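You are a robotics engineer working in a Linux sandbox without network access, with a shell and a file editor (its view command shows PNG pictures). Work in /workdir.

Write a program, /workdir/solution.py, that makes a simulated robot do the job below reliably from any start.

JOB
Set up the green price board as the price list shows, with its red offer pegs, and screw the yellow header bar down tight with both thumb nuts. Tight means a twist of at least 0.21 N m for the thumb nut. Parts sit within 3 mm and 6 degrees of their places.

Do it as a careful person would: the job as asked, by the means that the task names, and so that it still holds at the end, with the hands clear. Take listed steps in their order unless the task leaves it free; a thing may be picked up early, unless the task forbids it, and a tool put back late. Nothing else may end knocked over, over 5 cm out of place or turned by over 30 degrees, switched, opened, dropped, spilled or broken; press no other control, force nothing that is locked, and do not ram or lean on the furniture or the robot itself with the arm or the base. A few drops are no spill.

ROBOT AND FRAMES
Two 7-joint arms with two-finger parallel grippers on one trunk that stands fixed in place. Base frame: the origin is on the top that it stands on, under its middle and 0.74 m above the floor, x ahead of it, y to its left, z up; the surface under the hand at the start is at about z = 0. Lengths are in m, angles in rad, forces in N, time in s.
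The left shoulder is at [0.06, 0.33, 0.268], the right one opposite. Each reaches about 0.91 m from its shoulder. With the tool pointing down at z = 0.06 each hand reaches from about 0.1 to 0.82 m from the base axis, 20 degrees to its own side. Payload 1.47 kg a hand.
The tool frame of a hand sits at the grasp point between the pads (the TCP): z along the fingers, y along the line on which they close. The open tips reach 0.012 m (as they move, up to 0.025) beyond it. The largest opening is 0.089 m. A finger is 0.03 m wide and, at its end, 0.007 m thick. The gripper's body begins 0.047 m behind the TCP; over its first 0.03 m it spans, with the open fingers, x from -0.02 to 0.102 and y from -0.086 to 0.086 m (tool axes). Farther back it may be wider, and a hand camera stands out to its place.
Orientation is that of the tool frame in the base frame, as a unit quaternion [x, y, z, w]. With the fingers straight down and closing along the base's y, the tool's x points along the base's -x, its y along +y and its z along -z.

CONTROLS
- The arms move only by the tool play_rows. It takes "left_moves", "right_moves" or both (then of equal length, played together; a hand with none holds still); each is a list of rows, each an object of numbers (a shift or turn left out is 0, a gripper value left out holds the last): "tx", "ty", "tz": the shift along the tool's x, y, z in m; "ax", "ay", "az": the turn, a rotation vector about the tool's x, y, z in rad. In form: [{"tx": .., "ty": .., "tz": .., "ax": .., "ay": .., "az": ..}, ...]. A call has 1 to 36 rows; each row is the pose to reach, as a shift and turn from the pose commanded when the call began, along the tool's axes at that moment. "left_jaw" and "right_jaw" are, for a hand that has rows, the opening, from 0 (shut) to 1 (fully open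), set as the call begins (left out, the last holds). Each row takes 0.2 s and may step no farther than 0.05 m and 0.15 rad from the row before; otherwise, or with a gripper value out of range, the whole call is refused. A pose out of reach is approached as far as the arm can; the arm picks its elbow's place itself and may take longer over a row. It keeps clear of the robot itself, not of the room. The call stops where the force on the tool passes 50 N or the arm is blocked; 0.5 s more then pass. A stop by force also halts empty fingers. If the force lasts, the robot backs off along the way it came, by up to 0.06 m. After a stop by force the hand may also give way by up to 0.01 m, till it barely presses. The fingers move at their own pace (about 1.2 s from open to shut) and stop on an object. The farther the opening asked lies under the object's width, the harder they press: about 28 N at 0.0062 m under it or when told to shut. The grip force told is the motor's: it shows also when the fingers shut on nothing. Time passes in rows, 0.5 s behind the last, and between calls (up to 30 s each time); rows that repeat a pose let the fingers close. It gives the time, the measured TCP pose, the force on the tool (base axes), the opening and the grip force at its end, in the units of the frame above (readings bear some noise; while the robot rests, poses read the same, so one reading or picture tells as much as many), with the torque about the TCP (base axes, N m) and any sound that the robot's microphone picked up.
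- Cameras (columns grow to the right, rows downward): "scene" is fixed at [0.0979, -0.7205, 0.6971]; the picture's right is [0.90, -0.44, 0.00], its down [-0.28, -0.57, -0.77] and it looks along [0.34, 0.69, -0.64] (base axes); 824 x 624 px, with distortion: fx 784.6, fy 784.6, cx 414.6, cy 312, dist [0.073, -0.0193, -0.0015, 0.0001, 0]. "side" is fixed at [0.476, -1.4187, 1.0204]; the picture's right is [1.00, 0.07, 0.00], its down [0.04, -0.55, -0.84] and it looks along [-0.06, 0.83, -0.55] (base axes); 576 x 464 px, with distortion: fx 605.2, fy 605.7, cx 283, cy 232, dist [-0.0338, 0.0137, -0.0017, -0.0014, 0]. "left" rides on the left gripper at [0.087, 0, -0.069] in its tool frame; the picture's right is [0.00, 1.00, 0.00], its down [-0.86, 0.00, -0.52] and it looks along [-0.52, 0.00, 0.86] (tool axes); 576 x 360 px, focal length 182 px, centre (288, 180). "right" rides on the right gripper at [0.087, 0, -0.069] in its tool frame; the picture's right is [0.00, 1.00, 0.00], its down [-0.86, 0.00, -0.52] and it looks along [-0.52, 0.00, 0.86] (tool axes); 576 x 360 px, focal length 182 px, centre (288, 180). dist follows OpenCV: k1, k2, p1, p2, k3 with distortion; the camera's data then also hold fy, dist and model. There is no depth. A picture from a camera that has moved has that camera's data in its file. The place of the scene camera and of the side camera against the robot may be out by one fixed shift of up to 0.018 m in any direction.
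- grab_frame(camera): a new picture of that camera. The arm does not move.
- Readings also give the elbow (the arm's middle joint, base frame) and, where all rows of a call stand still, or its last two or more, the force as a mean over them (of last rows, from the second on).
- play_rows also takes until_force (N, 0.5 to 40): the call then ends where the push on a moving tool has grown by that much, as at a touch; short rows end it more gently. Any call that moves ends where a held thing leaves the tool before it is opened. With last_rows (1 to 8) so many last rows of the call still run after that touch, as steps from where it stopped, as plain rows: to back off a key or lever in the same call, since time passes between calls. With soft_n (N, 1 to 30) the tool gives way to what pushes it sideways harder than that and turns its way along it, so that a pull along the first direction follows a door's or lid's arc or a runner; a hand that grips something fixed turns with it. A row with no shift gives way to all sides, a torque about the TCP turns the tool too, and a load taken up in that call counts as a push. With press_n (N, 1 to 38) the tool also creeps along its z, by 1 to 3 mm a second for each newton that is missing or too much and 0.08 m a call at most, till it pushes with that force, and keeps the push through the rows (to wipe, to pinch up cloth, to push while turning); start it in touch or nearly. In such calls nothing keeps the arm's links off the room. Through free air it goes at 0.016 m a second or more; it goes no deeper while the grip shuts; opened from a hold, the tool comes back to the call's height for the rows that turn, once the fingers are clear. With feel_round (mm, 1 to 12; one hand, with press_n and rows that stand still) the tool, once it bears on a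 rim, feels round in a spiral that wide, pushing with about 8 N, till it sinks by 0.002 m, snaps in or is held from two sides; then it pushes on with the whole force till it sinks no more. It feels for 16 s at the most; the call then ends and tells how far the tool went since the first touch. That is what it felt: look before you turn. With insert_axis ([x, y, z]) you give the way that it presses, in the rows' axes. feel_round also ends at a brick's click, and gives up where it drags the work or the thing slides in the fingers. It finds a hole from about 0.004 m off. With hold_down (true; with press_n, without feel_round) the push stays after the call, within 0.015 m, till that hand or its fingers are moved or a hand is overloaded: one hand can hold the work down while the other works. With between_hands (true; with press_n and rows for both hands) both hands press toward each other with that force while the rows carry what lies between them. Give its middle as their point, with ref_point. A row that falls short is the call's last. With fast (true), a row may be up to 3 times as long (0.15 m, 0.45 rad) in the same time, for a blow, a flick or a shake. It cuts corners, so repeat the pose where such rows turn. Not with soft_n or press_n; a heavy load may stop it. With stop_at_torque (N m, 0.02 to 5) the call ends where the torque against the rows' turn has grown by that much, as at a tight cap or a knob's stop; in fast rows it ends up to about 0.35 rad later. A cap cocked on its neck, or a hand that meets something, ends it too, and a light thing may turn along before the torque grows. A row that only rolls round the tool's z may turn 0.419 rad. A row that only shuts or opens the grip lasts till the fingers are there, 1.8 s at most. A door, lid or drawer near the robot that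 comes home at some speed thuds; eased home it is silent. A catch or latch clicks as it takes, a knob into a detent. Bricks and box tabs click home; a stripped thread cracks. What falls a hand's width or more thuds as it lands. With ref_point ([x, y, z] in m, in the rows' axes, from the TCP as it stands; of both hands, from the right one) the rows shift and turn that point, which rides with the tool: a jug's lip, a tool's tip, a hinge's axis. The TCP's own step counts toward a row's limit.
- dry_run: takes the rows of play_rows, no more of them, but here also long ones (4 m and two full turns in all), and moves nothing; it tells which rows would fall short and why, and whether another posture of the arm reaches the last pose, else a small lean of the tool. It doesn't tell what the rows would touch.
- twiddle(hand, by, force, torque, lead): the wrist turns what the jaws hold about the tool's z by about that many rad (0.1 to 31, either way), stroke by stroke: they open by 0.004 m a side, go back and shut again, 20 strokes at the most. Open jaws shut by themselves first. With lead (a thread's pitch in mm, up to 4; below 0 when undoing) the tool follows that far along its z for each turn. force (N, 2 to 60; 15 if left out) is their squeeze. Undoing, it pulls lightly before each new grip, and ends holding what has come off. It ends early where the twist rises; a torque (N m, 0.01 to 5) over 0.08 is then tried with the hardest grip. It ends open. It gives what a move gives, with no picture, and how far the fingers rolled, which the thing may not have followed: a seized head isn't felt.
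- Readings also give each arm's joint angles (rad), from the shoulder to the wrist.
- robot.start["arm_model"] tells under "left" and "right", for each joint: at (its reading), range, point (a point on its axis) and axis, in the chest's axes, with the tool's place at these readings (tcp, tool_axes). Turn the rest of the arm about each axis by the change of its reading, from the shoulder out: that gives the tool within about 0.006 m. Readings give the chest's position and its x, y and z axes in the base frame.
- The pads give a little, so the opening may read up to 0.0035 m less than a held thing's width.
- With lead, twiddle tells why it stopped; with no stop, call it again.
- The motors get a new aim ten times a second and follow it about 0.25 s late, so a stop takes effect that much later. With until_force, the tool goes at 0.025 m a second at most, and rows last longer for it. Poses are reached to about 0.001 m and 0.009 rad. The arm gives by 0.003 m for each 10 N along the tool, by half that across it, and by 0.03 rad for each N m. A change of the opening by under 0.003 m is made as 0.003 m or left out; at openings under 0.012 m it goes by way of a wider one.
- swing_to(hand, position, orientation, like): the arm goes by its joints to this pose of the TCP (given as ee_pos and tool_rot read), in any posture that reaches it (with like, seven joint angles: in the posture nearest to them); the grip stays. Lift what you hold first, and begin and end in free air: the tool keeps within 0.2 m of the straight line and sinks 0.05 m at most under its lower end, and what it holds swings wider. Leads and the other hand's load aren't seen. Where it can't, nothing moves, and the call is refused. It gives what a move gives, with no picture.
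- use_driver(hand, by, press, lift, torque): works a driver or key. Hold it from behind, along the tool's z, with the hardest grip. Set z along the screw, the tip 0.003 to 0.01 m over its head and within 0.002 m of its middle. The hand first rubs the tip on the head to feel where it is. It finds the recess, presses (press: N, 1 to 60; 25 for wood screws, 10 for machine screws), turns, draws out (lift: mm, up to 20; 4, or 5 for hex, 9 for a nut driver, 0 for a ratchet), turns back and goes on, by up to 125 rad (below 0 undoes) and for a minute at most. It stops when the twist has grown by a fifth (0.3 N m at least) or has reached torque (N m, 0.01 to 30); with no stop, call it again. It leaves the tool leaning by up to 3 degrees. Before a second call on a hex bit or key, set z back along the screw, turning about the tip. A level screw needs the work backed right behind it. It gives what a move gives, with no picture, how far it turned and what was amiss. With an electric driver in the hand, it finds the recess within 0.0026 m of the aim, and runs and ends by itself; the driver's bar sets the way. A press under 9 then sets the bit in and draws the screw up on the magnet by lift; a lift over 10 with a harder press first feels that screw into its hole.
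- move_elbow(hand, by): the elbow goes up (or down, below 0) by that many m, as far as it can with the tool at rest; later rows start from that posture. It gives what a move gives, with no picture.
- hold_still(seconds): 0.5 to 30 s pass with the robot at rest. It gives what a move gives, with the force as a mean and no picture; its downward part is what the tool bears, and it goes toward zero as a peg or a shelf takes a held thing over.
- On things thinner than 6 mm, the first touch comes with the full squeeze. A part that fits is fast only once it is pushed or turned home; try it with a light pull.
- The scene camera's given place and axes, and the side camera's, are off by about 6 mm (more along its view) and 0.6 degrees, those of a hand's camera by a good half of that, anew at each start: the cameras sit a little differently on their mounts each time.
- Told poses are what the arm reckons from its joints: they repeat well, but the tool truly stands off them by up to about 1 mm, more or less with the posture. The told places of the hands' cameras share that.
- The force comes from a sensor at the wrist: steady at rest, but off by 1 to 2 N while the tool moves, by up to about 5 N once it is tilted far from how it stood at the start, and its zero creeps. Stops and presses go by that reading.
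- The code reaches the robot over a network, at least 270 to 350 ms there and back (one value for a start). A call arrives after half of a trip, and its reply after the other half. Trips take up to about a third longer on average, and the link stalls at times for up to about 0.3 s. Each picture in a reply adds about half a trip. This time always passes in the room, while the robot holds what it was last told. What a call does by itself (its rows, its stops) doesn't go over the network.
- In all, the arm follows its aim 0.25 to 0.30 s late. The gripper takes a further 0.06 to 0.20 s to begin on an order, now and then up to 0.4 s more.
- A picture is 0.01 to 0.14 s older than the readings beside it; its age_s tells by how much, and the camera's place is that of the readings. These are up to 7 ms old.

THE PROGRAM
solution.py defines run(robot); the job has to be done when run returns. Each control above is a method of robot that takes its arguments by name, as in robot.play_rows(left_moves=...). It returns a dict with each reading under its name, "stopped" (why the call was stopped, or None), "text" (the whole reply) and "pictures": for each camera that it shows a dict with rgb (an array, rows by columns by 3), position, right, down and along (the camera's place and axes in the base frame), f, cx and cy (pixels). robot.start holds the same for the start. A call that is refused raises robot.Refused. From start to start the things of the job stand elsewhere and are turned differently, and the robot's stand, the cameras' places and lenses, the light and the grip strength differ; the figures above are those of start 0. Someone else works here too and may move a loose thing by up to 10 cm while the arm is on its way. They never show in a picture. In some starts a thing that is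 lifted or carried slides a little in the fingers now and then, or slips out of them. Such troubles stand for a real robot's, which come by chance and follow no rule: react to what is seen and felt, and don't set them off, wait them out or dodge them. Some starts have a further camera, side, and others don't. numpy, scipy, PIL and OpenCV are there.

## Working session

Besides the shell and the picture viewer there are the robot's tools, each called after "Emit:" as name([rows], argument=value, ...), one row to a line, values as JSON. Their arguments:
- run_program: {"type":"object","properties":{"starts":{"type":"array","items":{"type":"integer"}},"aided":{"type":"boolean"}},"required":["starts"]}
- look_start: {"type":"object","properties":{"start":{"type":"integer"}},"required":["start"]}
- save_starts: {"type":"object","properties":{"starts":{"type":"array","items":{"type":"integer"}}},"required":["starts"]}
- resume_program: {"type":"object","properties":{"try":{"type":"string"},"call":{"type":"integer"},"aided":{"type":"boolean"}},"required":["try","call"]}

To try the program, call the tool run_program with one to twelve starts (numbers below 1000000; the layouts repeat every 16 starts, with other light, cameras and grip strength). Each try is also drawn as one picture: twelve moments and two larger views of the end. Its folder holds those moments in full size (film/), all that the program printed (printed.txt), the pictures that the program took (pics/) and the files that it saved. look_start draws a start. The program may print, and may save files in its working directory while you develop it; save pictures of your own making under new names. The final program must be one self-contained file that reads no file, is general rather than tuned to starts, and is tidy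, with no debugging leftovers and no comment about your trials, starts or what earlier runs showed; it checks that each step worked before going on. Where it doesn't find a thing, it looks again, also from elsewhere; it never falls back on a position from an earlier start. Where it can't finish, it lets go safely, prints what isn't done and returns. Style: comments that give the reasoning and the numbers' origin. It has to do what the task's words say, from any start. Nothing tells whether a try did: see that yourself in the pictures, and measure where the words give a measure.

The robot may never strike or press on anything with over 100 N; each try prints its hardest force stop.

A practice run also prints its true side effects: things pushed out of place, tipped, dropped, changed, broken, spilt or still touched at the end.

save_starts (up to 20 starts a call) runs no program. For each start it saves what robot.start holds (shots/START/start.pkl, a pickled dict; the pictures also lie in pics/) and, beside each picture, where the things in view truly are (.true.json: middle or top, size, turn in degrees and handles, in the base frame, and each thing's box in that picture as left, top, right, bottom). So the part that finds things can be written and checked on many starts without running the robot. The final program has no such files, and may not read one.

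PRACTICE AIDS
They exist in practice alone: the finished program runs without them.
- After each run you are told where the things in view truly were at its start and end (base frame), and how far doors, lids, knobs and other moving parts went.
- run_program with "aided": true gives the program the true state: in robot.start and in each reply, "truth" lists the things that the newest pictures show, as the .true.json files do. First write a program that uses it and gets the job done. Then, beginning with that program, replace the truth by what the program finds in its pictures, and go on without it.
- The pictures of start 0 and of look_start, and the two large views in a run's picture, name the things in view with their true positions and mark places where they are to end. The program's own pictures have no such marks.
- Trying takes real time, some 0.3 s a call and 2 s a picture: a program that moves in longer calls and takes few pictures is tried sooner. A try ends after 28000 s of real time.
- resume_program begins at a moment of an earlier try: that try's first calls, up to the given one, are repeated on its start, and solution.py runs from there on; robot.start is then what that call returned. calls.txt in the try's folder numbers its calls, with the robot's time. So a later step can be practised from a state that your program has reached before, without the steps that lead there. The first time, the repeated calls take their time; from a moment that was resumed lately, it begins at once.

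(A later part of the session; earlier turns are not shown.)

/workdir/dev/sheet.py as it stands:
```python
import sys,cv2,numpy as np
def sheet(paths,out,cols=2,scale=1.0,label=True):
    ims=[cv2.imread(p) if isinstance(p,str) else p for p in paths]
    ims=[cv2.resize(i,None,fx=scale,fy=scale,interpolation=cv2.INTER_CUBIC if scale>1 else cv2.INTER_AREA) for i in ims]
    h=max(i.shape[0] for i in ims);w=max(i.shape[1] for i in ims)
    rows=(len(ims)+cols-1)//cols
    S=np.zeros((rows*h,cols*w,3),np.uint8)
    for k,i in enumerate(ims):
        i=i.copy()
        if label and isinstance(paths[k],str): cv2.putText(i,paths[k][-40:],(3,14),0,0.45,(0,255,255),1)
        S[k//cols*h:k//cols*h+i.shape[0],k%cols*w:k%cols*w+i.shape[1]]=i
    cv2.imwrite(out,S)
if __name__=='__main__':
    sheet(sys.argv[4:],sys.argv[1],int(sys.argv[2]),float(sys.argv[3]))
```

```bash
cd /workdir && cat src/50_arm.py src/60_room.py
```

```text
# --------------------------------------------------------------------------------------
# The arms
# --------------------------------------------------------------------------------------

class Arm:
    """One arm: its kinematics, the room that it takes up, and its moves."""

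    def __init__(self, robot, side):
        self.robot, self.side, self.reading = robot, side, robot.start
        model = robot.start["arm_model"][side]
        chest = frame(robot.start["chest position"])
        chest[:3, :3] = np.array(robot.start["chest axes"]).T
        self.zero, self.limits = np.array(model["at"]), np.array(model["range"])
        self.points = place(chest, model["point"])
        self.axes = unit(np.array(model["axis"]) @ chest[:3, :3].T)
        self.tool = frame(model["tcp"])
        self.tool[:3, :3] = Rotation.from_matrix(np.array(model["tool_axes"]).T).as_matrix()
        self.tool = chest @ self.tool
        self.base = self.points[0, :2]
        self.sign = np.sign(self.base[1])
        self.aim = self.measured()

    def read(self, name):
        return self.reading[f"{self.side}_{name}"]

    def measured(self):
        return frame(self.read("ee_pos"), Rotation.from_quat(self.read("tool_rot")).as_rotvec())

    def joints(self):
        return np.array(self.read("joint angles"))

    def forward(self, angles):
        """Tool poses, joint points and joint axes for rows of joint angles."""
        moved = np.tile(np.eye(4), (len(angles), 1, 1))
        points, axes = [], []
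        for point, axis, angle in zip(self.points, self.axes, (angles - self.zero).T):
            points.append(moved[:, :3, :3] @ point + moved[:, :3, 3])
            axes.append(moved[:, :3, :3] @ axis)
            joint = np.tile(np.eye(4), (len(angles), 1, 1))
            joint[:, :3, :3] = Rotation.from_rotvec(angle[:, None] * axis).as_matrix()
            joint[:, :3, 3] = point - joint[:, :3, :3] @ point
            moved = moved @ joint
        return moved @ self.tool, np.stack(points, 1), np.stack(axes, 1)

    def bearing(self, poses):
        offset = poses[..., :2, 3] - self.base
        return np.arctan2(offset[..., 1], offset[..., 0])

    def inverse(self, poses):
        """Joint angles with the elbow right above the arm's line, and their room to the limits."""
        angles = np.tile([0.0, 0.1, 0.0, 2.1, 0.0, 1.0, 0.0], (len(poses), 1))
        angles[:, 0] = self.axes[0, 2] * wrap(self.bearing(poses)
                                              - self.bearing(self.forward(angles[:1])[0]))
        tools, _, axes = self.forward(angles)
        roll = np.arctan2(-poses[:, 0, 1], poses[:, 1, 1]) - np.arctan2(-tools[:, 0, 1], tools[:, 1, 1])
        angles[:, 6] = np.sign(axes[:, 6, 2]) * roll
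        free = [0, 1, 3, 4, 5, 6]
        for _ in range(25):
            tools, points, axes = self.forward(angles)
            turn = turn_of(poses[:, :3, :3] @ tools[:, :3, :3].transpose(0, 2, 1))
            error = np.hstack([poses[:, :3, 3] - tools[:, :3, 3], 0.3 * turn])
            if length(error).max() < 0.5 * MM:
                break
            rates = np.concatenate([np.cross(axes, tools[:, None, :3, 3] - points), 0.3 * axes], 2)[:, free]
            step = np.linalg.solve(rates @ rates.transpose(0, 2, 1) + 1e-4 * np.eye(6),
                                   rates @ error[..., None])[..., 0]
            angles[:, free] += step / np.maximum(1, np.abs(step).max(1, keepdims=True) / 0.4)
        angles[:, 6] = wrap(angles[:, 6])
        spare = np.minimum(angles - self.limits[:, 0], self.limits[:, 1] - angles)
        # Near the end of its last joint the arm swings its elbow aside, so that one keeps more.
        spare[:, 6] -= 0.15
        return angles, np.where(length(error) < MM, spare.min(1), -1.0)

    def balls(self, angles):
        """Balls (centres, radii) round the upper arm, forearm, wrist and gripper body.

        The motor housings stand out to one side of the shoulder and the elbow; both sides
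        are covered, since the two arms are not built as mirror images.
        """
        tools, points, axes = self.forward(angles)
        shoulder, elbow, wrist, flange = points[:, 0], points[:, 3], points[:, 4], points[:, 6]
        down = tools[:, :3, 2]
        centres = [shoulder + side * 0.07 * axes[:, 1] for side in (-1, 1)]
        centres += [shoulder + t * (elbow - shoulder) for t in (0.35, 0.65)]
        centres += [elbow + side * 0.06 * axes[:, 3] for side in (-1, 1)]
        centres += [elbow + t * (wrist - elbow) for t in (0.25, 0.5, 0.75)]
        centres += [wrist + side * 0.04 * axes[:, 5] for side in (-1, 1)]
        centres += [flange + reach * down for reach in (-0.097, -0.05, 0.0, 0.04)]
        radii = [0.055] * 2 + [0.07] * 2 + [0.055] * 2 + [0.075, 0.06, 0.05] + [0.048] * 2 + [0.05] * 4
        return np.stack(centres, 1), np.array(radii)

    def sweep(self, start, roll, goal):
        """Poses from start to goal, round the arm's own column, turning the way the wrist can.

        roll is the last joint's angle at the start.
        """
        ends = []
        for pose in (start, goal):
            yaw = yaw_of(pose)
            ends.append([length(pose[:2, 3] - self.base), self.bearing(pose), pose[2, 3], yaw,
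                         *turn_of(inv(tool_pose(0, 0, 0, yaw)) @ pose)])
        first, change = np.array(ends[0]), np.diff(ends, axis=0)[0]
        angles, _ = self.inverse(goal[None])
        rough = change[1] + np.sign(self.forward(angles)[2][0, 6, 2]) * (angles[0, 6] - roll)
        change[3] = rough + wrap(change[3] - rough)
        way = length([change[0], change[1] * max(ends[0][0], ends[1][0]), change[2]])
        count = int(max(way / 0.035, (abs(change[3]) + length(change[4:])) / 0.14)) + 1
        poses = []
        for t in np.arange(1, count + 1) / count:
            radius, bearing, z, yaw, *lean = first + t * change
            x, y = self.base + radius * np.array([np.cos(bearing), np.sin(bearing)])
            poses.append(tool_pose(x, y, z, yaw) @ frame(turn=lean))
        return np.array(poses)

    def rows(self, poses):
        steps = inv(self.aim) @ poses
        turns = turn_of(steps)
        # Past half a turn a rotation vector flips, and the robot would go the other way round.
        for before, turn in zip(turns, turns[1:]):
            if length(turn - before) > np.pi:
                turn -= 2 * np.pi * unit(turn)
        return [dict(zip(("tx", "ty", "tz", "ax", "ay", "az"), map(float, row)))
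                for row in np.hstack([steps[:, :3, 3], turns])]

    def play(self, rows, goal, opening=None, **options):
        """Play rows that end at goal, and keep track of the pose that is then commanded."""
        if opening is not None:
            options[f"{self.side}_jaw"] = min(1.0, opening / FULL_OPENING)
        self.reading = self.robot.play_rows(**{f"{self.side}_moves": rows}, **options)
        distance, angle = gap(goal, self.measured())
        # Poses are reached to about 1 mm and 0.009 rad; farther off, the aim itself has changed.
        if distance > 1.5 * MM or self.reading["stopped"] or "press_n" in options:
            goal = goal.copy()
            goal[:3, 3] = self.measured()[:3, 3]
        self.aim = self.measured() if angle > 0.012 else goal
        return distance < 4 * MM and angle < 0.04

    def follow(self, poses, **options):
        """Go through the poses; False where the tool was stopped or fell short."""
        for part in np.array_split(poses, -(-len(poses) // 20)):
            if not self.play(self.rows(part), part[-1], **options) or self.reading["stopped"]:
                return False
        return True

    def move(self, goal, step=0.02, **options):
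        return self.follow(line(self.aim, goal, step), **options)

    def stay(self, rows=1, **options):
        return self.follow(np.array([self.aim] * rows), **options)

    def set_opening(self, opening):
        self.stay(opening=opening)
        return self.read("opening")

    def can_follow(self, poses):
        """Ask the robot itself, which knows its own body, whether it reaches all the poses."""
        picked = poses[np.linspace(0, len(poses) - 1, min(len(poses), 20)).round().astype(int)]
        try:
            reply = self.robot.dry_run(**{f"{self.side}_moves": self.rows(picked)})
        except self.robot.Refused:
            return False
        if "fall short" in reply["text"]: log("  dry run", reply["text"][:300])  #DBG
        return "fall short" not in reply["text"]

    def raise_elbow(self):
        """The collision model has the elbow right above the arm's line, its highest place."""
        nominal = self.forward(self.inverse(self.aim[None])[0])[1][0, 3]
        if length(nominal - self.forward(self.joints()[None])[1][0, 3]) > 0.04:
            self.reading = self.robot.move_elbow(hand=self.side, by=0.3)
            log("  elbow", self.joints())  #DBG


# --------------------------------------------------------------------------------------
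# What stands where, and which moves keep clear of it
# --------------------------------------------------------------------------------------

# The trunk's post, its plate and its mast, each as the two ends of an axis and a radius.
TRUNK = [((0, 0, 0), (0, 0, 0.06), 0.045), ((-0.09, 0, 0.105), (0.05, 0, 0.105), 0.03),
         ((0, 0, 0.11), (-0.13, 0, 0.7), 0.03)]


def distance_to_rod(a, b, radius, points):
    a, b = np.array(a), np.array(b)
    along = np.clip((points - a) @ (b - a) / ((b - a) @ (b - a)), 0, 1)
    return length(points - a - along[..., None] * (b - a)) - radius


class Room:
    """The price list, the board, the parts, and a map of how high anything else may stand."""

    CELL = 0.012

    def __init__(self, arms):
        self.arms, self.sheet, self.board = arms, None, None
        self.loose = []    # parts that lie about, in the base frame
        self.mounted = []  # parts that are in place, in the board's frame
        self.voxels = grid(np.arange(-0.1, 0.95, self.CELL), np.arange(-0.85, 0.85, self.CELL),
                           np.arange(0.045, 0.3, 0.025))
        self.free = np.zeros(self.voxels.shape[:3], bool)
        self.heights = np.zeros(self.voxels.shape[:2])

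    def on_board(self):
        """Boxes of the studs and of the parts that are in place."""
        studs = [Thing("stud", STUD, flat(x * MM, y * MM, BOARD_TOP)) for x, y in STUDS]
        return [Box(self.board @ thing.box().pose, thing.box().half) for thing in studs + self.mounted]

    def board_box(self):
        return Thing("board", BOARD, self.board).box()

    def blockers(self):
        return [sheet_box(self.sheet)] + self.on_board()

    def carve(self, view):
        """Air is free wherever a picture shows bare table, or the board, behind it."""
        logs = np.log(cv2.GaussianBlur(view.rgb, (0, 0), 1.2) + 6)
        hue, mask = logs[..., :2] - logs[..., 1:], view.open_pixels([sheet_box(self.sheet)])
        rings = place(self.board, np.vstack([circle(0, 0, 0, radius, 60) for radius in (0.16, 0.2, 0.25)]))
        rings = rings[view.sample(mask, rings, 0) > 0]
        if len(rings) < 30:
            return
        # The table's hue varies by about 0.1 under shadows and glare; white and grey lie 0.2 off.
        bare = np.uint8((np.abs(hue - np.median(view.sample(hue, rings), 0)) < (0.12, 0.16)).all(2))
        view.paint(bare, hull_of(self.board_box()))
        bare = cv2.erode(bare * mask, np.ones((4, 4), np.uint8))
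        self.free |= (view.sample(bare, self.voxels, 0) > 0) & (self.voxels[..., 2] < view.eye[2] - 0.02)
        # Things stand on the table, so each column is taken up to its lowest free level.
        lowest = self.free.argmax(2)
        heights = np.where(self.free.any(2), self.voxels[0, 0, lowest, 2] * (lowest > 0), 0.29)
        self.heights = ndimage.maximum_filter(heights, 3)

    def note(self, view):
        """Bring the loose parts up to date with a picture."""
        self.carve(view)
        mask = view.open_pixels(self.blockers())
        seen = [thing for thing in self.loose if length(thing.middle() - view.eye) < 0.45
                and view.sample(mask, thing.middle(), 0)]
        found = find_parts(view, seen, self.blockers(), self.board_box())
        for old in list(self.loose):
            distance = length(old.middle() - view.eye)
            same = [new for new in found if new.overlaps(old)]
            if same and old.seen_from < 0.8 * distance and gap(old.pose, same[0].pose)[0] < 8 * MM:
                found.remove(same[0])
            elif same or (distance < 0.22 and view.sample(mask, hull_of(old.box()), 0).all()):
                self.loose.remove(old)
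        self.loose += found

    def judge(self, arm, poses, opening, held=None, ignore=None):
        """Room to spare (below 0: not to be done) and the share of the hand that may meet clutter."""
        angles, spare = arm.inverse(poses)
        if spare.min() < 0.02:
            return -1.0, 1.0
        points = hand_points(opening)
        if held is not None:
            points = np.vstack([points, place(held.pose, held.shape.points[::4])])
        hand = points @ poses[:, :3, :3].transpose(0, 2, 1) + poses[:, None, :3, 3]
        balls, radii = arm.balls(angles)
        # The first six balls are the shoulder, the upper arm and the elbow.
        spots = np.concatenate([hand, balls[:, 6:]], 1)
        sizes = np.r_[np.zeros(len(points)), radii[6:]]
        rods = TRUNK + [((*each.base, 0), (*each.base, 0.27), 0.052) for each in self.arms]
        rooms = [(distance_to_rod(*rod, spots) - sizes).min() - 0.004 for rod in rods]
        other, = (each for each in self.arms if each is not arm)
        far, far_radii = other.balls(other.joints()[None])
        rooms.append((length(balls[:, :, None] - far) - radii[:, None] - far_radii).min() - 0.03)
        if self.sheet is not None:
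            rooms.append((distance_to(sheet_box(self.sheet), spots) - sizes).min() - 0.012)
            low = hand[hand[..., 2] < 0.07]
            boxes = [thing.box() for thing in self.loose if thing is not ignore] + self.on_board()
            rooms += [distance_to(box, low).min(initial=1) - MM for box in boxes + [self.board_box()]]
        cells = np.round((spots[..., :2] - self.voxels[0, 0, 0, :2]) / self.CELL).astype(int)
        cells = np.clip(cells, 0, np.array(self.heights.shape) - 1)
        crowded = self.heights[cells[..., 0], cells[..., 1]] > spots[..., 2] - sizes
        return min(rooms), crowded.mean(1).max()

    def routes(self, arm, goal):
        """Ways to a goal, the shorter first: straight, or by way of higher and freer poses."""
        def stops(pose):
            x, y = arm.base + 0.3 * unit(pose[:2, 3] - arm.base)
            return [[]] + [[lifted(pose, z - pose[2, 3])] for z in (0.17, 0.25, 0.34) if z > pose[2, 3] + 0.02] \
                + [[tool_pose(x, y, z, yaw_of(pose))] for z in (0.2, 0.34)]

        ways = [[arm.aim] + first + last + [goal] for first in stops(arm.aim) for last in stops(goal)]
        for way in sorted(ways, key=lambda poses: sum(gap(a, b)[0] + 0.01 for a, b in zip(poses, poses[1:]))):
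            rolls = np.r_[arm.joints()[6], arm.inverse(np.array(way[1:]))[0][:, 6]]
            yield np.vstack([arm.sweep(a, roll, b) for a, roll, b in zip(way, rolls, way[1:])])

    def route(self, arm, goal, opening, held=None):
        """The shortest clear way to a goal; failing that, the least crowded one; or None."""
        room, at_goal = self.judge(arm, goal[None], opening, held)
        if room < 0:
            return None
        # The way out of a tight place can be no better than that place.
        at_start = self.judge(arm, arm.aim[None], opening, held)
        best, least = None, np.inf
        for poses in self.routes(arm, goal):
            if at_start[0] == -1:
                at_start = self.judge(arm, poses[2:3], opening, held)
            room, crowding = self.judge(arm, poses[2:] if len(poses) > 2 else poses, opening, held)
            if room >= min(0, at_start[0]) and room > -1 and crowding < least:
                best, least = poses, crowding
                if crowding <= max(at_goal, at_start[1]):
                    break
        return best
```

```bash
cd /workdir && cat src/70_hands.py
```

```text
# --------------------------------------------------------------------------------------
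# Looking, picking up and putting in
# --------------------------------------------------------------------------------------

# pose is the tool's in the part's frame; a direct grip also fits between the parts on the board.
Grip = namedtuple("Grip", "pose width direct")

HOVER = 0.065        # lifts a held part's foot 2 cm above the studs and all that is on the board
SPARE = 0.010        # the fingers come down this much wider than a part, and let go by as much
STAGE = flat(0, 0.078, BOARD_TOP)  # the bare strip between the studs, where a part can be regripped


def grips(shape):
    """All ways to hold a part, with the fingertips just clear of the board once it is in place."""
    tips = {PEG: 9.5, NUT: 5.0, BAR: 3.2}.get(shape, 10.2) * MM
    steps = 2 if shape is BAR else 4 if shape in LETTERING else 12
    for tilt in (0, -0.25, -0.45, 0.25, 0.45)[:1 if shape is BAR else None]:
        for yaw in np.arange(steps) * 2 * np.pi / steps:
            crosswise = abs(np.sin(yaw)) > 0.5 and shape in LETTERING
            # A leaning finger, 30 mm wide, dips one of its corners.
            height = max(tips, 3 * MM + 0.015 * abs(np.sin(tilt)))
            yield Grip(tool_pose(0, 0, height, yaw, tilt) @ frame((0, 0, -0.025)),
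                       shape.size[0 if crosswise else 1], tilt == 0 and not crosswise)


def backed_off(pose, distance=HOVER):
    return pose @ frame((0, 0, -distance))


class Hands:
    """The two arms at work in the room, one at a time."""

    def __init__(self, robot):
        self.robot = robot
        self.arms = [Arm(robot, "left"), Arm(robot, "right")]
        self.room = Room(self.arms)
        self.corrections = {arm: np.eye(4) for arm in self.arms}
        self.active = None
        self.held = None  # the part in the active hand, in the tool's frame

    def use(self, arm):
        if self.active not in (arm, None):
            self.park(self.active)
        self.active = arm

    def park(self, arm):
        """High up beside its own shoulder, where it is out of the other arm's way."""
        if not self.go(arm, tool_pose(0.23, arm.sign * 0.5, 0.35, -arm.sign * np.pi / 4)):
            raise Trouble(f"the {arm.side} arm found no way out")
        self.active = None

    def go(self, arm, goal, opening=None):
        """Travel through free air. False if there is no way; Trouble if the arm was stopped."""
        widest = max(opening or 0, arm.read("opening"))
        poses = self.room.route(arm, goal, widest, self.held)
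        if poses is None or not arm.can_follow(poses):
            log("  no route", arm.side, xyz(goal), poses is None)  #DBG
            return False
        if not arm.follow(poses, opening=opening):
            raise Trouble(f"the {arm.side} arm did not get through: {arm.reading['stopped']}")
        arm.raise_elbow()
        return True

    def look(self, arm):
        picture = self.robot.grab_frame(camera=arm.side)["pictures"][arm.side]
        view = View(picture, arm.measured(), arm.read("opening"))
        view.correct(self.corrections[arm])
        keep(self, arm, picture, view)  #DBG
        return view

    def look_from(self, arm, poses):
        """A picture from the first of the poses that is in the clear; or None."""
        for pose in poses:
            room, crowding = self.room.judge(arm, pose[None], FULL_OPENING)
            if room > 0.005 and crowding == 0:
                self.use(arm)
                if self.go(arm, pose, FULL_OPENING):
                    return self.look(arm)

    def refit_board(self, view):
        """The board slides under a few newtons, so it is measured anew before each use."""
        room = self.room
        blockers = room.blockers() + [thing.box() for thing in room.loose]
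        if self.held is not None:
            blockers.append(Box(view.tool @ self.held.box().pose, self.held.box().half))
        masks = [view.open_pixels(blockers)]
        found = fit([view], masks, BOARD, room.board, ON_TABLE, (3, 2, 1.2))
        if found.support < 0.6:
            found = fit([view], masks, BOARD, room.board, ON_TABLE, (20, 12, 8, 5, 3, 2, 1.2))
        log("  board", xyz(inv(room.board) @ found.pose), "%.2f" % found.support, found.count)  #DBG
        if found.support < 0.6 or found.count < 60:
            raise BoardLost("the board is not where it was")
        room.board = found.pose

    def pick(self, arm, thing, grip):
        """Take a part after a close look at it. False if that look changes the plan."""
        self.use(arm)
        opening = grip.width + SPARE
        if not self.go(arm, backed_off(thing.pose @ grip.pose), opening):
            raise Trouble(f"no way to the {thing.label}")
        self.room.note(self.look(arm))
        same = [new for new in self.room.loose if new.label == thing.label
                and gap(new.pose, thing.pose)[0] < 0.008 and gap(new.pose, thing.pose)[1] < 0.2]
        log("  close look", [(t.label, xyz(t.pose), round(t.score, 2), round(t.seen_from, 2)) for t in same])  #DBG
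        if not same or same[0] is thing:
            self.room.loose = [each for each in self.room.loose if each is not thing]
            return False
        thing, grasp = same[0], same[0].pose @ grip.pose
        if self.room.judge(arm, line(backed_off(grasp), grasp), opening, ignore=thing)[0] < 0:
            return False
        arm.move(backed_off(grasp, 0.035))
        width = arm.move(grasp, until_force=8) and arm.set_opening(0)
        log("  grip", width, xyz(inv(grasp) @ arm.measured()), arm.reading["stopped"])  #DBG
        # The pads give by up to 3.5 mm.
        if not -3.5 * MM < width - grip.width < 2 * MM:
            arm.set_opening(opening)
            arm.move(backed_off(grasp))
            raise Trouble(f"the fingers did not close on the {thing.label}")
        self.room.loose.remove(thing)
        self.held = Thing(thing.label, thing.shape, inv(grip.pose))
        self.held.pose[0, 3] = (inv(arm.measured()) @ thing.pose)[0, 3]
        arm.move(backed_off(grasp))
        return True

    def check_hold(self, arm):
        if arm.read("opening") < self.held.shape.size[:2].min() - 6 * MM:
            label, self.held = self.held.label, None
            raise Trouble(f"the {label} slipped out of the fingers")

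    def measure_hold(self, view):
        """Find the part between the pads, where it may have slid or swung."""
        shape, before = self.held.shape, view.tool @ self.held.pose
        # The camera looks between the fingers, so they hide nothing of what they hold.
        masks = [view.open_pixels()]
        view.paint(masks[0], hull_of(Thing(None, shape, before).box(), 8 * MM))
        turning = 0.01 if shape in LETTERING else 1e-6
        found = fit([view], masks, shape, before, (0.003, 0.001, 0.0002, 0.001, 0.001, turning), (3, 2, 1.2))
        log("  in hand", xyz(inv(before) @ found.pose), "%.2f" % found.support, found.count)  #DBG
        if found.support < 0.5:
            raise Trouble(f"the {self.held.label} is not in the hand as it should be")
        self.held.pose = inv(view.tool) @ found.pose

    def hover(self, arm, spot, grip):
        """Bring the held part above a spot on the board; returns the tool's pose that puts it there."""
        self.check_hold(arm)
        goal = self.room.board @ spot @ grip.pose
        if not self.go(arm, lifted(goal, grip.pose[2, 3] + HOVER - goal[2, 3] + 0.005)):
            raise Trouble(f"no way to the place of the {self.held.label}")
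        self.check_hold(arm)
        view = self.look(arm)
        self.refit_board(view)
        self.measure_hold(view)
        return self.room.board @ spot @ inv(self.held.pose)

    def lower(self, arm, goal, entry):
        """Lower the held part till it touches; entry is the height over goal where it can first."""
        above = lifted(goal, entry + 3 * MM)
        arm.move(above)
        # The arm misses its aim by up to 1 mm, and by nearly the same just below.
        goal = above @ inv(arm.measured()) @ goal
        log("  trim", xyz(inv(above) @ arm.measured()))  #DBG
        arm.move(lifted(goal, entry + 2.5 * MM))
        arm.move(lifted(goal, -2 * MM), step=3 * MM, until_force=4)

    def insert(self, arm, spot, grip, entry, slack):
        """Put the held part down to within slack of its spot; entry is the height of the rim."""
        for attempt in range(5):
            goal = self.hover(arm, spot, grip)

            def height():
                log("  height", xyz(inv(goal) @ arm.measured()), arm.read("force"), arm.reading["stopped"])  #DBG
                return arm.measured()[2, 3] - goal[2, 3]

            self.lower(arm, goal, entry - spot[2, 3])
            if slack < height() < entry - spot[2, 3] - 2 * MM:
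                arm.stay(5, press_n=6)
            # Feeling round drags the board along, so a second look comes first.
            if height() > slack and (attempt > 0 or self.held.shape is BAR):
                arm.stay(2, press_n=8, feel_round=2)
            if height() <= slack:
                return
            arm.move(lifted(arm.aim, entry + 0.02 - spot[2, 3] - height()))
        raise Trouble(f"the {self.held.label} does not go into its place")

    def let_go(self, arm):
        arm.set_opening(arm.read("opening") + SPARE)
        self.held = None
        arm.move(backed_off(arm.aim, HOVER - 0.005))

    def set_down(self, arm, spot, grip):
        """Stand the held part on the board, to take it again with a better grip."""
        self.lower(arm, self.hover(arm, spot, grip), 3 * MM)
        self.room.loose.append(Thing(self.held.label, self.held.shape, self.room.board @ spot))
        self.let_go(arm)
```

```bash
cd /workdir && cat src/80_job.py dev/tail.py dev/build.py dev/lib.py dev/v.py
```

```text
# --------------------------------------------------------------------------------------
# The job
# --------------------------------------------------------------------------------------

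# A place to fill: spot is the part's pose in the board's frame, entry the height at which its
# foot meets the rim or the stud's tip, slack how far above the spot it may come to rest.
Slot = namedtuple("Slot", "label shape spot entry slack")
Plan = namedtuple("Plan", "cost arm thing grip slot spot putting")


def slots_for(wanted):
    """The list's four steps, in their order."""
    blocks, pegs = [], []
    for label, x, y in wanted:
        shape = PEG if label == "peg" else NUMBER if label.isdigit() else NAME
        slot = Slot(label, shape, flat(x * MM, y * MM, POCKET_FLOOR), BOARD_TOP, 1.5 * MM)
        (pegs if shape is PEG else blocks).append(slot)
    bar = Slot("bar", BAR, flat(0, STUDS[0][1] * MM, BOARD_TOP), STUD_TOP, 2 * MM)
    # A nut slides 7.5 mm down its stud before the thread takes.
    nuts = [Slot("nut", NUT, flat(x * MM, y * MM, STUD_TOP - 7.5 * MM), STUD_TOP, 3 * MM) for x, y in STUDS]
    return [blocks, pegs, [bar], nuts]


class Job(Hands):
    def __init__(self, robot):
        super().__init__(robot)
        self.steps = None
        self.searched = []

    # ---- Getting to know the table

    def get_ready(self):
        """Rise above all things, unwind the wrists and clear the view."""
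        for arm in self.arms:
            x, y, _ = arm.aim[:3, 3]
            unwind = -0.7 * np.sign(arm.forward(arm.joints()[None])[2][0, 6, 2] * arm.joints()[6])
            arm.move(tool_pose(x - 0.03, y, 0.35, yaw_of(arm.aim) + unwind))
            arm.raise_elbow()
            self.park(arm)

    def overview(self, x=0.36):
        """Pictures from above the height of the price list, looking to both sides."""
        views = {}
        for arm in self.arms:
            poses = [tool_pose(x, arm.sign * y, 0.31, arm.sign * yaw)
                     for y, yaw in ((0.28, -np.pi / 2), (0, -np.pi / 2), (0.25, np.pi / 2))]
            views[arm] = list(filter(None, (self.look_from(arm, [pose]) for pose in poses)))
        return views

    def calibrate(self, arm):
        """Find how the camera sits on its mount, from pictures taken all round the board.

        Opposite headings tell the camera's shift from the board's place, and standpoints
        18 cm apart tell its turn from the board's.
        """
        x, y, _ = self.room.board[:3, 3]
        views = []
        for k, bearing in enumerate(np.arange(6) * np.pi / 3):
            views.append(self.look_from(arm, [
                tool_pose(x + 0.09 * np.cos(bearing), y + 0.09 * np.sin(bearing), z, bearing + turn)
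                for z in ((0.13, 0.17)[k % 2], 0.22) for turn in (np.pi / 2, -np.pi / 2)]))
        views = list(filter(None, views))
        found = fit_board(views, self.room.board, [sheet_box(self.room.sheet)], (0.002,) * 6)
        log("calibrate", arm.side, len(views), xyz(found.pose), "%.2f" % found.support, found.correction[:3, 3] * 1000, turn_of(found.correction) * 1000)  #DBG
        if len(views) < 3 or found.support < 0.75:
            raise BoardLost("the board could not be measured")
        self.room.board = found.pose
        self.corrections[arm] = self.corrections[arm] @ found.correction
        return views

    def survey(self, x):
        """Find the board and the price list, calibrate both cameras, and read the list."""
        room, views = self.room, self.overview(x)
        high = sum(views.values(), [])
        board = find_board(high)
        sheet = None if board is None else find_sheet(high, board)
        if sheet is None:
            raise Trouble("the board or the price list was not found")
        room.board, room.sheet = board, sheet
        for view in high:
            room.carve(view)
        for arm in self.arms[::-1]:
            views[arm] += self.calibrate(arm)
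            for view in views[arm]:
                view.correct(self.corrections[arm])
        views = sum(views.values(), [])
        room.sheet = fit(views, [view.open_pixels() for view in views], SHEET, sheet,
                         (0.01, 0.01, 0.002, 0.01, 0.05, 0.05), (4, 4, 3, 2, 1.2)).pose
        for view in views:
            room.note(view)
            self.searched.append(view.eye)
        wanted = read_list(views, room.sheet)
        log("list", wanted and [w[0] for w in wanted], xyz(room.sheet), "\n", [(t.label, xyz(t.pose)) for t in room.loose])  #DBG
        if wanted is None:
            raise Trouble("the price list could not be read")
        self.steps = slots_for(wanted)

    def search(self):
        """Look from one more place, as far as may be from the earlier ones. False if none is left."""
        places = box_corners(np.arange(0.16, 0.7, 0.08), np.arange(-0.56, 0.6, 0.08), [0.2])
        fresh = length(places[:, None, :2] - np.reshape(self.searched + [(9, 9, 9)], (-1, 3))[:, :2]).min(1)
        merit = np.minimum(fresh, 0.16) - 0.25 * length(places - self.room.board[:3, 3])
        for index in np.argsort(-merit):
            if fresh[index] > 0.1:
                spot = places[index]
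                self.searched.append(spot)
                arm = min(self.arms, key=lambda each: length(each.base - spot[:2]) - 0.15 * (each is self.active))
                home = np.arctan2(*(self.room.board[:2, 3] - spot[:2])[::-1])
                view = self.look_from(arm, [tool_pose(*spot, home + turn) for turn in (np.pi, 1.6, -1.6, 0)])
                if view is not None:
                    self.room.note(view)
                    log("search", arm.side, spot, sorted(t.label for t in self.room.loose))  #DBG
                    return True
        return False

    # ---- Choosing who takes what, and how

    def price(self, arm, pose, grip, ignore=None):
        """What speaks against working at a pose: infinite if it is not to be done."""
        room, crowding = self.room.judge(arm, np.array([backed_off(pose), pose]), grip.width + SPARE, ignore=ignore)
        return np.inf if room < 0 else 30 * crowding + 0.004 / (0.002 + room) + 0.3 * abs(arm.inverse(pose[None])[0][0, 6])

    def puttings(self, arm, slot, grip):
        """The cheapest way to put a part into its slot with a grip: cost and spot."""
        turns = [0.0] if slot.shape in LETTERING else np.arange(12) * np.pi / 6
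        spots = [slot.spot @ flat(0, 0, 0, turn) for turn in turns]
        return min(((self.price(arm, self.room.board @ spot @ grip.pose, grip), spot) for spot in spots),
                   key=lambda each: each[0])

    def plans(self, slots, direct):
        for slot, arm in itertools.product(slots, self.arms):
            for thing in (each for each in self.room.loose if each.label == slot.label):
                for grip in (each for each in grips(slot.shape) if each.direct or not direct):
                    cost = self.price(arm, thing.pose @ grip.pose, grip, thing) + (arm is not self.active)
                    if cost == np.inf:
                        continue
                    if direct:
                        putting, spot = self.puttings(arm, slot, grip)
                    else:
                        spots = [STAGE @ flat(0, 0, 0, turn) for turn in np.arange(12) * np.pi / 6]
                        putting, spot = min(((self.price(arm, self.room.board @ spot @ grip.pose, grip)
                                              + 3 * abs(wrap(yaw_of(spot))) * (slot.shape in LETTERING), spot)
                                             for spot in spots), key=lambda each: each[0])
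                    if putting < np.inf:
                        yield Plan(cost + putting + 3 * (1 + grip.pose[2, 2]) * 10, arm, thing, grip, slot, spot, direct)

    def choose(self, slots):
        for direct in (True, False):
            plans = list(self.plans(slots, direct))
            if plans:
                return min(plans, key=lambda plan: plan.cost)

    # ---- The steps

    def in_place(self, view, slot):
        pose, mask = self.room.board @ slot.spot, view.open_pixels([sheet_box(self.room.sheet)])
        if slot.shape in LETTERING:
            lettering = LETTERING[slot.shape]
            score, label, shift = lettering.compare(view, mask, pose @ lettering.face, 3)
            log("  in place", label, "%.2f" % score, shift * 1000)  #DBG
            return label == slot.label and score > lettering.least - 0.08 and length(shift) < 2 * MM
        found = examine(view, mask, slot.shape, pose)
        log("  in place", found and (xyz(inv(pose) @ found.pose), round(found.score, 2)))  #DBG
        return found is not None and gap(found.pose, pose)[0] < 2 * MM

    def carry_out(self, plan):
        """True once the plan's slot is filled."""
        arm, slot = plan.arm, plan.slot
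        log("plan", slot.label, xyz(slot.spot), arm.side, xyz(plan.thing.pose), "grip", xyz(plan.grip.pose), "%.2f" % plan.grip.pose[2, 2], plan.putting, "%.1f" % plan.cost, arm.reading["clock"])  #DBG
        if not self.pick(arm, plan.thing, plan.grip):
            return False
        if not plan.putting:
            self.set_down(arm, plan.spot, plan.grip)
            return False
        self.insert(arm, plan.spot, plan.grip, slot.entry, slot.slack)
        if slot.shape is NUT:
            self.screw_down(arm)
            slot = slot._replace(spot=lifted(slot.spot, NUT_SEAT - slot.spot[2, 3]))
        self.let_go(arm)
        self.room.mounted.append(Thing(slot.label, slot.shape, slot.spot))
        view = self.look(arm)
        self.refit_board(view)
        if not self.in_place(view, slot):
            log("  NOT IN PLACE")  #DBG
        return True

    def fill(self, slots):
        for _ in range(4 * len(slots) + 40):
            if not slots:
                return
            plan = self.choose(slots)
            if plan is None:
                if not self.search():
                    break
            elif self.carry_out(plan):
                slots[:] = [slot for slot in slots if slot is not plan.slot]
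        raise Trouble("a part was not found or could not be taken")

    def screw_down(self, arm):
        pass

    def do(self):
        self.get_ready()
        self.survey(0.36)
        for slots in self.steps[:3]:
            self.fill(slots)
        self.use(None)


NUT_SEAT = BOARD_TOP + BAR.size[2]


def run(robot):
    Job(robot).do()


import pickle as _pickle, time as _time, traceback as _tb
np.set_printoptions(suppress=True, linewidth=200, precision=1)
DEBUG = None
_LOG = open('log.txt', 'w'); _PICS = []
def log(*a): print(*a, file=_LOG, flush=True)
def xyz(T): return str(np.r_[T[:3, 3] * 1000, np.degrees(yaw_of(T))].round(1).tolist())
def keep(job, arm, picture, view):
    _PICS.append(dict(cam=arm.side, tool=view.tool, opening=view.opening, correction=job.corrections[arm], board=job.room.board, sheet=job.room.sheet,
                      held=job.held and (job.held.label, job.held.pose), tag='', mounted=[(t.label, t.pose) for t in job.room.mounted], loose=[(t.label, t.pose) for t in job.room.loose], **picture))
    log('  pic', len(_PICS) - 1, arm.side, xyz(view.tool))
_run = run
def run(robot):
    t = _time.time()
    try: _run(robot)
    except Exception: log(_tb.format_exc()); print('EXC', _tb.format_exc()[-300:])
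    finally:
        log('real %.0f cpu %.0f' % (_time.time() - t, _time.process_time())); _pickle.dump(_PICS, open('pics.pkl', 'wb'))
import glob,sys
s=''.join(open(f).read() for f in sorted(glob.glob('/workdir/src/*.py')))
if 'final' in sys.argv: s=''.join(l for l in s.splitlines(True) if '#DBG' not in l)
else: s+=open('/workdir/dev/tail.py').read()
open('/workdir/solution.py','w').write(s); compile(s,'solution.py','exec'); print(len(s.splitlines()),'lines')
import sys,glob,pickle,time,json; sys.path.insert(0,'/workdir/dev')
from sheet import sheet as contact
DEBUG=False
def log(*a): print(*a)
def keep(*a): pass
exec(compile(''.join(open(f).read() for f in sorted(glob.glob('/workdir/src/[0-8]*.py'))),'sol','exec'))
np.set_printoptions(suppress=True,linewidth=200,precision=2)
def load(run):
    P=pickle.load(open(f'/workdir/runs/{run}/pics.pkl','rb')); vs=[]; T={}
    for p in P:
        if p['cam'] not in('left','right'): continue
        if 'tool' not in p:
            r=p['read'];h=p['cam']; p['tool']=frame(r[h+'_ee_pos'],Rotation.from_quat(r[h+'_tool_rot']).as_rotvec()); p['opening']=r[h+'_opening']
        v=View(p,p['tool'],p['opening']); v.side=p['cam']; v.tag=p['tag']; vs.append(v)
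        for t in p.get('truth') or []: T[(t['name'],tuple(t['centre']))]=t
    return vs,list(T.values())
def xyz(T): return np.r_[T[:3,3]*1000,np.degrees(yaw_of(T))]
def draw(v,items=(),scale=2,crop=None,mask=False):
    im=cv2.cvtColor(np.clip(v.rgb,0,255).astype(np.uint8),cv2.COLOR_RGB2BGR)
    if mask: im[cv2.morphologyEx(v.hand,cv2.MORPH_GRADIENT,np.ones((2,2),np.uint8))>0]=(0,255,0)
    im=cv2.resize(im,None,fx=scale,fy=scale,interpolation=cv2.INTER_CUBIC)
    for sh,T,*lab in items:
        P=place(T,sh.points[sh.showing(place(inv(T),v.eye))]); uv=((v.project(P)+.5)*scale-.5)
        for u in uv: cv2.circle(im,tuple((u*16).astype(int)),12,(255,0,255),-1,cv2.LINE_AA,4)
        if lab: cv2.putText(im,lab[0],tuple(uv.min(0).astype(int)),0,0.5,(0,255,255),1)
    if crop is not None:
        c=((v.project(crop[0])+.5)*scale).astype(int); r=crop[1]; im=cv2.copyMakeBorder(im,r,r,r,r,0)[max(c[1],0):c[1]+2*r,max(c[0],0):c[0]+2*r]
    return im
def setup(run,verbose=False):
    import os
    vs,T=load(run); hi=[v for v in vs if v.tag=='high']; t=time.time(); cf=f'/workdir/runs/{run}/setup.pkl'
    if os.path.exists(cf) and not verbose:
        C,sh,B=pickle.load(open(cf,'rb'))
        for v in vs: v.correct(C[v.side])
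        return vs,T,sh,B
    B=find_board(hi); t1=time.time(); sh=find_sheet(hi,B); t2=time.time(); C={}
    if verbose: print(run,'sheet',xyz(sh),'board',xyz(B),[(t['centre'],t['yaw']) for t in T if 'board' in t['name']],'%.1f %.1f'%(t1-t,t2-t1))
    for h in('left','right'):
        f=fit_board([v for v in vs if v.side==h and v.tag in('board','side')],B,[sheet_box(sh)],(0.002,)*3+(0.002,)*3); C[h]=f.correction
        for v in vs:
            if v.side==h: v.correct(f.correction)
        if verbose: print('  ',h,xyz(f.pose),'%.2f'%f.support,f.count,f.correction[:3,3]*1000,turn_of(f.correction)*1000)
    g=fit(hi,[v.open_pixels() for v in hi],SHEET,sh,(.01,.01,.01,.02,.05,.05),(4,4,3,2,1.2))
    if verbose: print('   sheet',xyz(g.pose),np.degrees(np.arccos(g.pose[2,2])),'%.2f'%g.support,g.count,'%.1f'%(time.time()-t2))
    pickle.dump((C,g.pose,f.pose),open(cf,'wb'))
    return vs,T,g.pose,f.pose
RUNS=['017_start0','017_start1','017_start3','017_start10']
def truth(start):
    T={}
    for f in glob.glob(f'/workdir/shots/{start%16}/**/*.true.json',recursive=True):
        J=json.load(open(f)); J=J if isinstance(J,list) else J.get('things',J)
        for t in J: T[(t['name'],tuple(t['centre']))]=t
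    return list(T.values())
def scatter(x,y,c,xr,yr,title='',size=(340,300)):
    im=np.full((size[1],size[0],3),255,np.uint8); f=lambda a,b:(int(30+(a-xr[0])/(xr[1]-xr[0])*(size[0]-40)),int(size[1]-20-(b-yr[0])/(yr[1]-yr[0])*(size[1]-35)))
    for a in np.linspace(*xr,6): cv2.line(im,f(a,yr[0]),f(a,yr[1]),(220,)*3); cv2.putText(im,'%.2g'%a,(f(a,yr[0])[0]-8,size[1]-5),0,.35,0)
    for b in np.linspace(*yr,6): cv2.line(im,f(xr[0],b),f(xr[1],b),(220,)*3); cv2.putText(im,'%.2g'%b,(2,f(xr[0],b)[1]+3),0,.35,0)
    for a,b,k in zip(x,y,c): cv2.circle(im,f(a,b),2,{'g':(0,160,0),'r':(0,0,255),'b':(255,80,0)}[k],-1)
    cv2.putText(im,title,(40,11),0,.45,0); return im
def shape_of(l): return {'peg':PEG,'nut':NUT,'bar':BAR}.get(l) or (NUMBER if l.isdigit() else NAME)
_C={}
def pic(run,k):
    if run not in _C: _C[run]=pickle.load(open(glob.glob(f'/workdir/runs/{run}*/pics.pkl')[0],'rb'))
    if k is None: return len(_C[run])
    p=_C[run][k]; v=View(p,p['tool'],p['opening']); v.correct(p['correction']); v.p=p; return v
import sys; sys.path.insert(0,"/workdir/dev")
from lib import *
run=sys.argv[1]; ims=[]; o=[a for a in sys.argv[2:] if a[0].isalpha()]
for k in [int(a) for a in sys.argv[2:] if not a[0].isalpha()]:
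    v=pic(run,k); p=v.p; it=[]
    if 'raw' not in o:
        if p['held']: it.append((shape_of(p['held'][0]),v.tool@p['held'][1]))
        if p['board'] is not None: it.append((BOARD,p['board']))
        it+=[(shape_of(l),T,l) for l,T in p['loose']]
    im=draw(v,it,3 if 'zoom' in o else 1 if 'small' in o else 1.5,mask='mask' in o)
    if 'zoom' in o: im=im[300:840,560:1170]
    im=np.ascontiguousarray(im); cv2.putText(im,str(k),(4,16),0,.6,(0,255,255),2); ims.append(im)
contact(ims,'/workdir/view/a.png',min(len(ims),3 if 'zoom' in o or 'small' in o else 2))
```

```bash
cd /workdir && ls runs | tail -30; grep -v "^  pic" runs/020_start8/log.txt | awk '!(/height/ && prev==$0){print} {prev=$0}' | cut -c1-190 | head -120
```

```text
002_start8
003_start8
004_start11
005_start8
006_start24
006_start8
007_start8
008_start8
009_start8
010_start8
011_start8
012_start8
013_start8
014_start8
015_start8
016_start8
017_start0
017_start1
017_start10
017_start3
018_start8
019_start8
020_start8
  elbow [ 1.1 -0.3 -0.5  2.  -0.1  1.5 -1.8]
  elbow [-0.5 -0.8 -0.2  2.3 -0.1  1.6  1.8]
  elbow [-0.3 -0.6  0.3  2.3  0.2  1.4  1.5]
  elbow [-0.2 -0.2  0.9  1.9  0.2  1.3  2.3]
  elbow [-1.  -0.8  0.1  2.3  0.1  1.6  1.4]
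  elbow [ 0.6 -0.3  0.6  2.5  0.2  0.9 -0.5]
calibrate right 5 [284.8, 21.3, 0.0, 5.2] 0.98 [-3.5 -1.7  2.8] [ 1.1 -3.3 -1.2]
  elbow [-1.  -0.8  0.1  2.3  0.1  1.6  1.4]
  elbow [ 0.4 -0.3  0.3  2.5  0.1  0.9  0.1]
  elbow [ 0.5 -0.5  0.4  2.8  0.3  0.8  1.2]
  elbow [ 0.7 -0.4  0.4  2.6  0.2  0.9  2.6]
calibrate left 5 [286.1, 22.5, -0.0, 5.6] 0.96 [ 2.8 -3.6 -6.7] [ 2.2 -5.6 -4.5]
list ['pine', '1', '2', '0', 'peg', 'softener', '1', '7', '5', 'drink mix', '3', '4', '9', 'peg'] [475.9, 2.9, 0.3, -90.1] 
 [('nut', '[282.1, -271.3, -0.0, -0.0]'), ('0', '[403.0, 173.5, 0.0, -98.0]'), ('1', '[347.9, 234.5, 0.0, -79.6]'), ('2', '[313.1, 354.7, -0.0, -58.1]'), ('5', '[407.3, 262.2, -0.0, -98.6]')
plan pine [-62.0, 22.0, 11.0, -0.0] left [302.1, -154.3, -0.0, -94.7] grip [0.0, 0.0, 35.2, 180.0] -1.00 True 1.7 141.0
  close look [('pine', '[303.8, -151.9, 0.0, -94.1]', np.float64(1.87), np.float64(0.2))]
  grip 0.03 [-0.0, 0.2, 0.1, 0.4] None
  board [-0.4, -0.5, 0.0, 0.0] 0.91 448
  in hand [-1.2, -0.5, 0.3, 1.0] 0.71 129
  trim [0.2, -0.1, 0.1, 0.2]
  height [-0.5, 0.4, -5.9, 0.2] [-0.6, 0.2, 0.7] stopped in row 3 (left hand): the force on the tool changed by as much as was asked; the commanded pose now lies on the row's line, as far al
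  board [-0.1, 0.4, 0.0, -0.1] 0.99 450
  in hand [0.3, 0.3, 0.2, -0.1] 0.71 129
  trim [-0.2, 0.3, 0.2, 0.3]
  height [-0.5, 0.3, -5.5, -0.3] [-0.2, -0.1, 0.0] stopped in row 3 (left hand): the force on the tool changed by as much as was asked; the commanded pose now lies on the row's line, as far 
  height [-0.5, -0.1, -0.1, -2.6] [-8.4, -2.4, 9.0] None
  board [-0.1, -0.1, 0.0, 0.1] 0.96 424
  in place pine 0.93 [-1.2  0.   0. ]
plan drink mix [-62.0, -82.0, 11.0, -0.0] left [217.7, -163.3, 0.0, -55.6] grip [0.0, 0.0, 35.2, 180.0] -1.00 True 7.2 211.0
  close look [('drink mix', '[217.7, -163.2, 0.0, -55.5]', np.float64(1.9), np.float64(0.2))]
  grip 0.03 [0.5, -0.7, -0.7, 0.0] None
  board [0.1, 0.4, 0.0, 0.0] 0.88 389
  in hand [0.6, -0.5, 0.2, 0.4] 0.75 129
  trim [0.2, 0.9, -0.8, -0.4]
  height [0.3, 0.3, -0.9, 0.1] [0.1, -0.7, 0.7] stopped in row 4 (left hand): the force on the tool changed by as much as was asked; the commanded pose now lies on the row's line, as far alo
  board [-0.4, 0.0, 0.0, 0.0] 0.86 377
  in place drink mix 0.93 [-1.2  0.   0. ]
plan 5 [50.0, -30.0, 11.0, -0.0] left [407.3, 262.2, -0.0, -98.6] grip [0.0, 0.0, 35.2, 180.0] -1.00 True 1.8 234.6
  elbow [ 0.5 -0.2 -0.3  2.6 -0.1  0.7 -1.5]
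  close look [('5', '[407.2, 263.9, 0.0, -98.7]', np.float64(1.98), np.float64(0.2))]
  grip 0.03 [-0.4, -0.3, 0.2, -0.1] None
  board [0.0, -0.0, 0.0, -0.1] 0.96 393
  in hand [-1.9, 0.7, -0.3, 0.2] 1.00 99
  trim [-0.5, -0.7, 0.5, -0.3]
  height [0.0, 0.8, -6.7, 0.2] [-0.1, 0.3, 0.7] stopped in row 4 (left hand): the force on the tool changed by as much as was asked; the commanded pose now lies on the row's line, as far alo
  board [-0.2, -0.1, 0.0, 0.1] 0.96 389
  in hand [0.1, -0.6, -0.1, 0.3] 0.99 99
  trim [-0.0, -0.9, -0.1, 0.1]
  height [-0.8, 0.3, -5.1, 0.1] [-0.5, 0.1, 0.2] stopped in row 3 (left hand): the force on the tool changed by as much as was asked; the commanded pose now lies on the row's line, as far al
  height [-1.6, -0.2, 0.7, -0.7] [0.3, 0.0, 0.9] stopped in row 2 (left hand): it sank and bears again, or is held from two sides; the commanded pose is now the measured one
  board [0.1, -0.3, 0.0, 0.0] 0.92 411
  in place 5 0.97 [-1.2  0.   0. ]
plan 0 [50.0, 22.0, 11.0, -0.0] left [402.9, 174.3, 0.0, -98.0] grip [0.0, 0.0, 35.2, 180.0] -1.00 True 4.1 274.3
  close look [('0', '[403.1, 175.6, 0.0, -97.0]', np.float64(1.97), np.float64(0.2))]
  grip 0.03 [-0.0, 1.0, -0.2, -0.2] None
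  board [0.1, 0.1, 0.0, -0.1] 0.95 350
  in hand [-1.8, -0.2, -0.2, -0.2] 0.89 99
  trim [-0.1, 0.2, 0.1, 0.1]
  height [0.2, 0.5, -6.9, 0.1] [-0.3, -0.1, 0.7] stopped in row 3 (left hand): the force on the tool changed by as much as was asked; the commanded pose now lies on the row's line, as far al
  board [0.1, -0.0, 0.0, 0.0] 0.96 357
  in hand [0.5, -0.2, -0.1, 0.2] 0.89 99
  trim [-0.1, -0.5, 0.8, -0.1]
  height [-0.6, -0.1, -5.8, -0.1] [-0.7, 0.0, 0.2] stopped in row 4 (left hand): the force on the tool changed by as much as was asked; the commanded pose now lies on the row's line, as far 
  height [-2.1, -0.4, -0.1, -2.1] [-0.3, 0.4, 1.1] stopped in row 2 (left hand): it sank and bears again, or is held from two sides; the commanded pose is now the measured one
  board [0.0, 0.4, 0.0, 0.1] 0.98 347
  in place 0 0.95 [0. 0. 0.]
plan 4 [19.0, -82.0, 11.0, -0.0] left [352.6, 182.2, 0.0, -93.0] grip [0.0, 0.0, 35.2, 180.0] -1.00 True 5.3 325.6
  close look [('4', '[352.0, 182.5, 0.0, -93.5]', np.float64(1.92), np.float64(0.2))]
  grip 0.03 [0.4, -0.1, -0.9, -0.5] None
  board [-0.0, 0.4, 0.0, -0.1] 0.88 364
  in hand [-0.1, 0.7, -0.4, -1.0] 0.81 99
  trim [2.2, 0.7, -0.6, -0.5]
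  height [-2.5, -0.8, -7.6, 0.1] [-0.1, -0.2, 0.5] stopped in row 3 (left hand): the force on the tool changed by as much as was asked; the commanded pose now lies on the row's line, as far 
  board [-0.1, -0.4, 0.0, 0.0] 0.84 362
  in hand [-0.2, -1.2, -0.2, 0.1] 0.82 99
  trim [-0.3, -0.4, 0.5, -0.4]
  height [0.1, 0.9, -6.7, 0.1] [-0.5, 0.4, 0.3] stopped in row 4 (left hand): the force on the tool changed by as much as was asked; the commanded pose now lies on the row's line, as far alo
  height [-1.2, 0.2, -0.3, 1.2] [-0.3, -0.5, 1.0] stopped in row 2 (left hand): it sank and bears again, or is held from two sides; the commanded pose is now the measured one
  board [-0.1, 0.2, 0.0, 0.0] 0.85 342
  in place 4 0.98 [-1.2  0.   0. ]
plan 2 [19.0, 22.0, 11.0, -0.0] left [311.6, 356.2, 0.0, -57.4] grip [0.0, 0.0, 35.2, 180.0] -1.00 True 5.6 360.6
  elbow [ 0.2 -0.6 -0.4  3.  -0.3  0.8 -0.9]
  close look [('2', '[311.7, 355.1, 0.0, -57.9]', np.float64(1.95), np.float64(0.2))]
  grip 0.03 [-0.0, 0.4, 0.5, -0.0] None
  board [0.2, -0.3, 0.0, -0.0] 0.96 319
  in hand [-1.3, -0.1, -0.0, 0.1] 0.85 99
  trim [0.1, 0.2, -0.2, -0.2]
  height [-0.4, -0.5, -6.3, -0.2] [-1.5, 0.0, 0.3] stopped in row 3 (left hand): the force on the tool changed by as much as was asked; the commanded pose now lies on the row's line, as far 
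  board [0.2, 0.2, 0.0, -0.0] 0.96 319
  in hand [-0.0, -0.1, -0.1, 0.3] 0.87 99
  trim [0.7, 0.5, 0.3, -0.0]
  height [-0.6, -0.4, -6.0, -0.0] [-0.5, -0.2, 0.4] stopped in row 3 (left hand): the force on the tool changed by as much as was asked; the commanded pose now lies on the row's line, as far
  height [-3.4, 0.4, 0.3, -0.4] [-1.3, 0.5, 1.0] stopped in row 2 (left hand): it sank and bears again, or is held from two sides; the commanded pose is now the measured one
  board [-1.1, 0.0, 0.0, -0.0] 0.90 287
  in place 2 0.97 [0. 0. 0.]
plan 1 [-12.0, 22.0, 11.0, -0.0] left [347.8, 237.4, 0.0, -80.3] grip [0.0, 0.0, 35.2, 180.0] -1.00 True 6.3 403.0
  close look [('1', '[347.7, 235.9, 0.0, -79.0]', np.float64(1.99), np.float64(0.2))]
  grip 0.03 [0.6, -1.4, 0.3, 0.3] None
  board [0.2, -0.2, 0.0, 0.1] 0.96 284
  in hand [-1.6, 0.1, -0.1, 0.3] 0.88 99
  trim [-1.4, -0.8, 0.1, 0.1]
  height [2.0, 1.6, -6.5, 0.1] [-0.2, 0.0, 0.2] stopped in row 3 (left hand): the force on the tool changed by as much as was asked; the commanded pose now lies on the row's line, as far alo
  board [-0.0, 0.1, 0.0, -0.0] 0.96 270
  in hand [-0.5, -0.4, -0.1, 0.1] 0.90 99
  trim [-1.0, -0.2, 0.2, 0.0]
  height [1.5, -0.1, -6.5, 0.0] [-0.2, 0.4, 0.5] stopped in row 3 (left hand): the force on the tool changed by as much as was asked; the commanded pose now lies on the row's line, as far al
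  height [0.5, -0.5, -6.1, 1.4] [-1.6, -1.9, 8.6] None
  board [0.1, 0.3, 0.0, -0.0] 0.98 268
  in hand [0.3, 0.4, -0.2, 0.1] 0.88 99
  trim [0.3, 0.7, -0.4, 0.2]
  height [0.4, 0.1, -6.2, 0.2] [-0.1, 0.0, 0.6] stopped in row 3 (left hand): the force on the tool changed by as much as was asked; the commanded pose now lies on the row's line, as far alo
  height [-2.1, -0.5, 0.8, -0.0] [-0.2, -1.0, 0.6] stopped in row 2 (left hand): it sank and bears again, or is held from two sides; the commanded pose is now the measured one
  board [0.1, -0.3, 0.0, -0.0] 0.95 259
  in place 1 0.95 [-1.2  0.   0. ]
plan 1 [-12.0, -30.0, 11.0, -0.0] left [294.7, 200.3, 0.0, -86.8] grip [0.0, 0.0, 35.2, 180.0] -1.00 True 8.8 465.6
  close look [('1', '[295.3, 200.9, 0.0, -86.6]', np.float64(1.98), np.float64(0.2))]
  grip 0.03 [0.4, -0.4, 0.2, 0.4] None
  board [-0.3, -0.1, 0.0, 0.0] 0.86 242
  in hand [-2.0, 0.2, -0.1, 0.0] 0.85 99
  trim [-0.3, -0.1, 0.1, -0.0]
```

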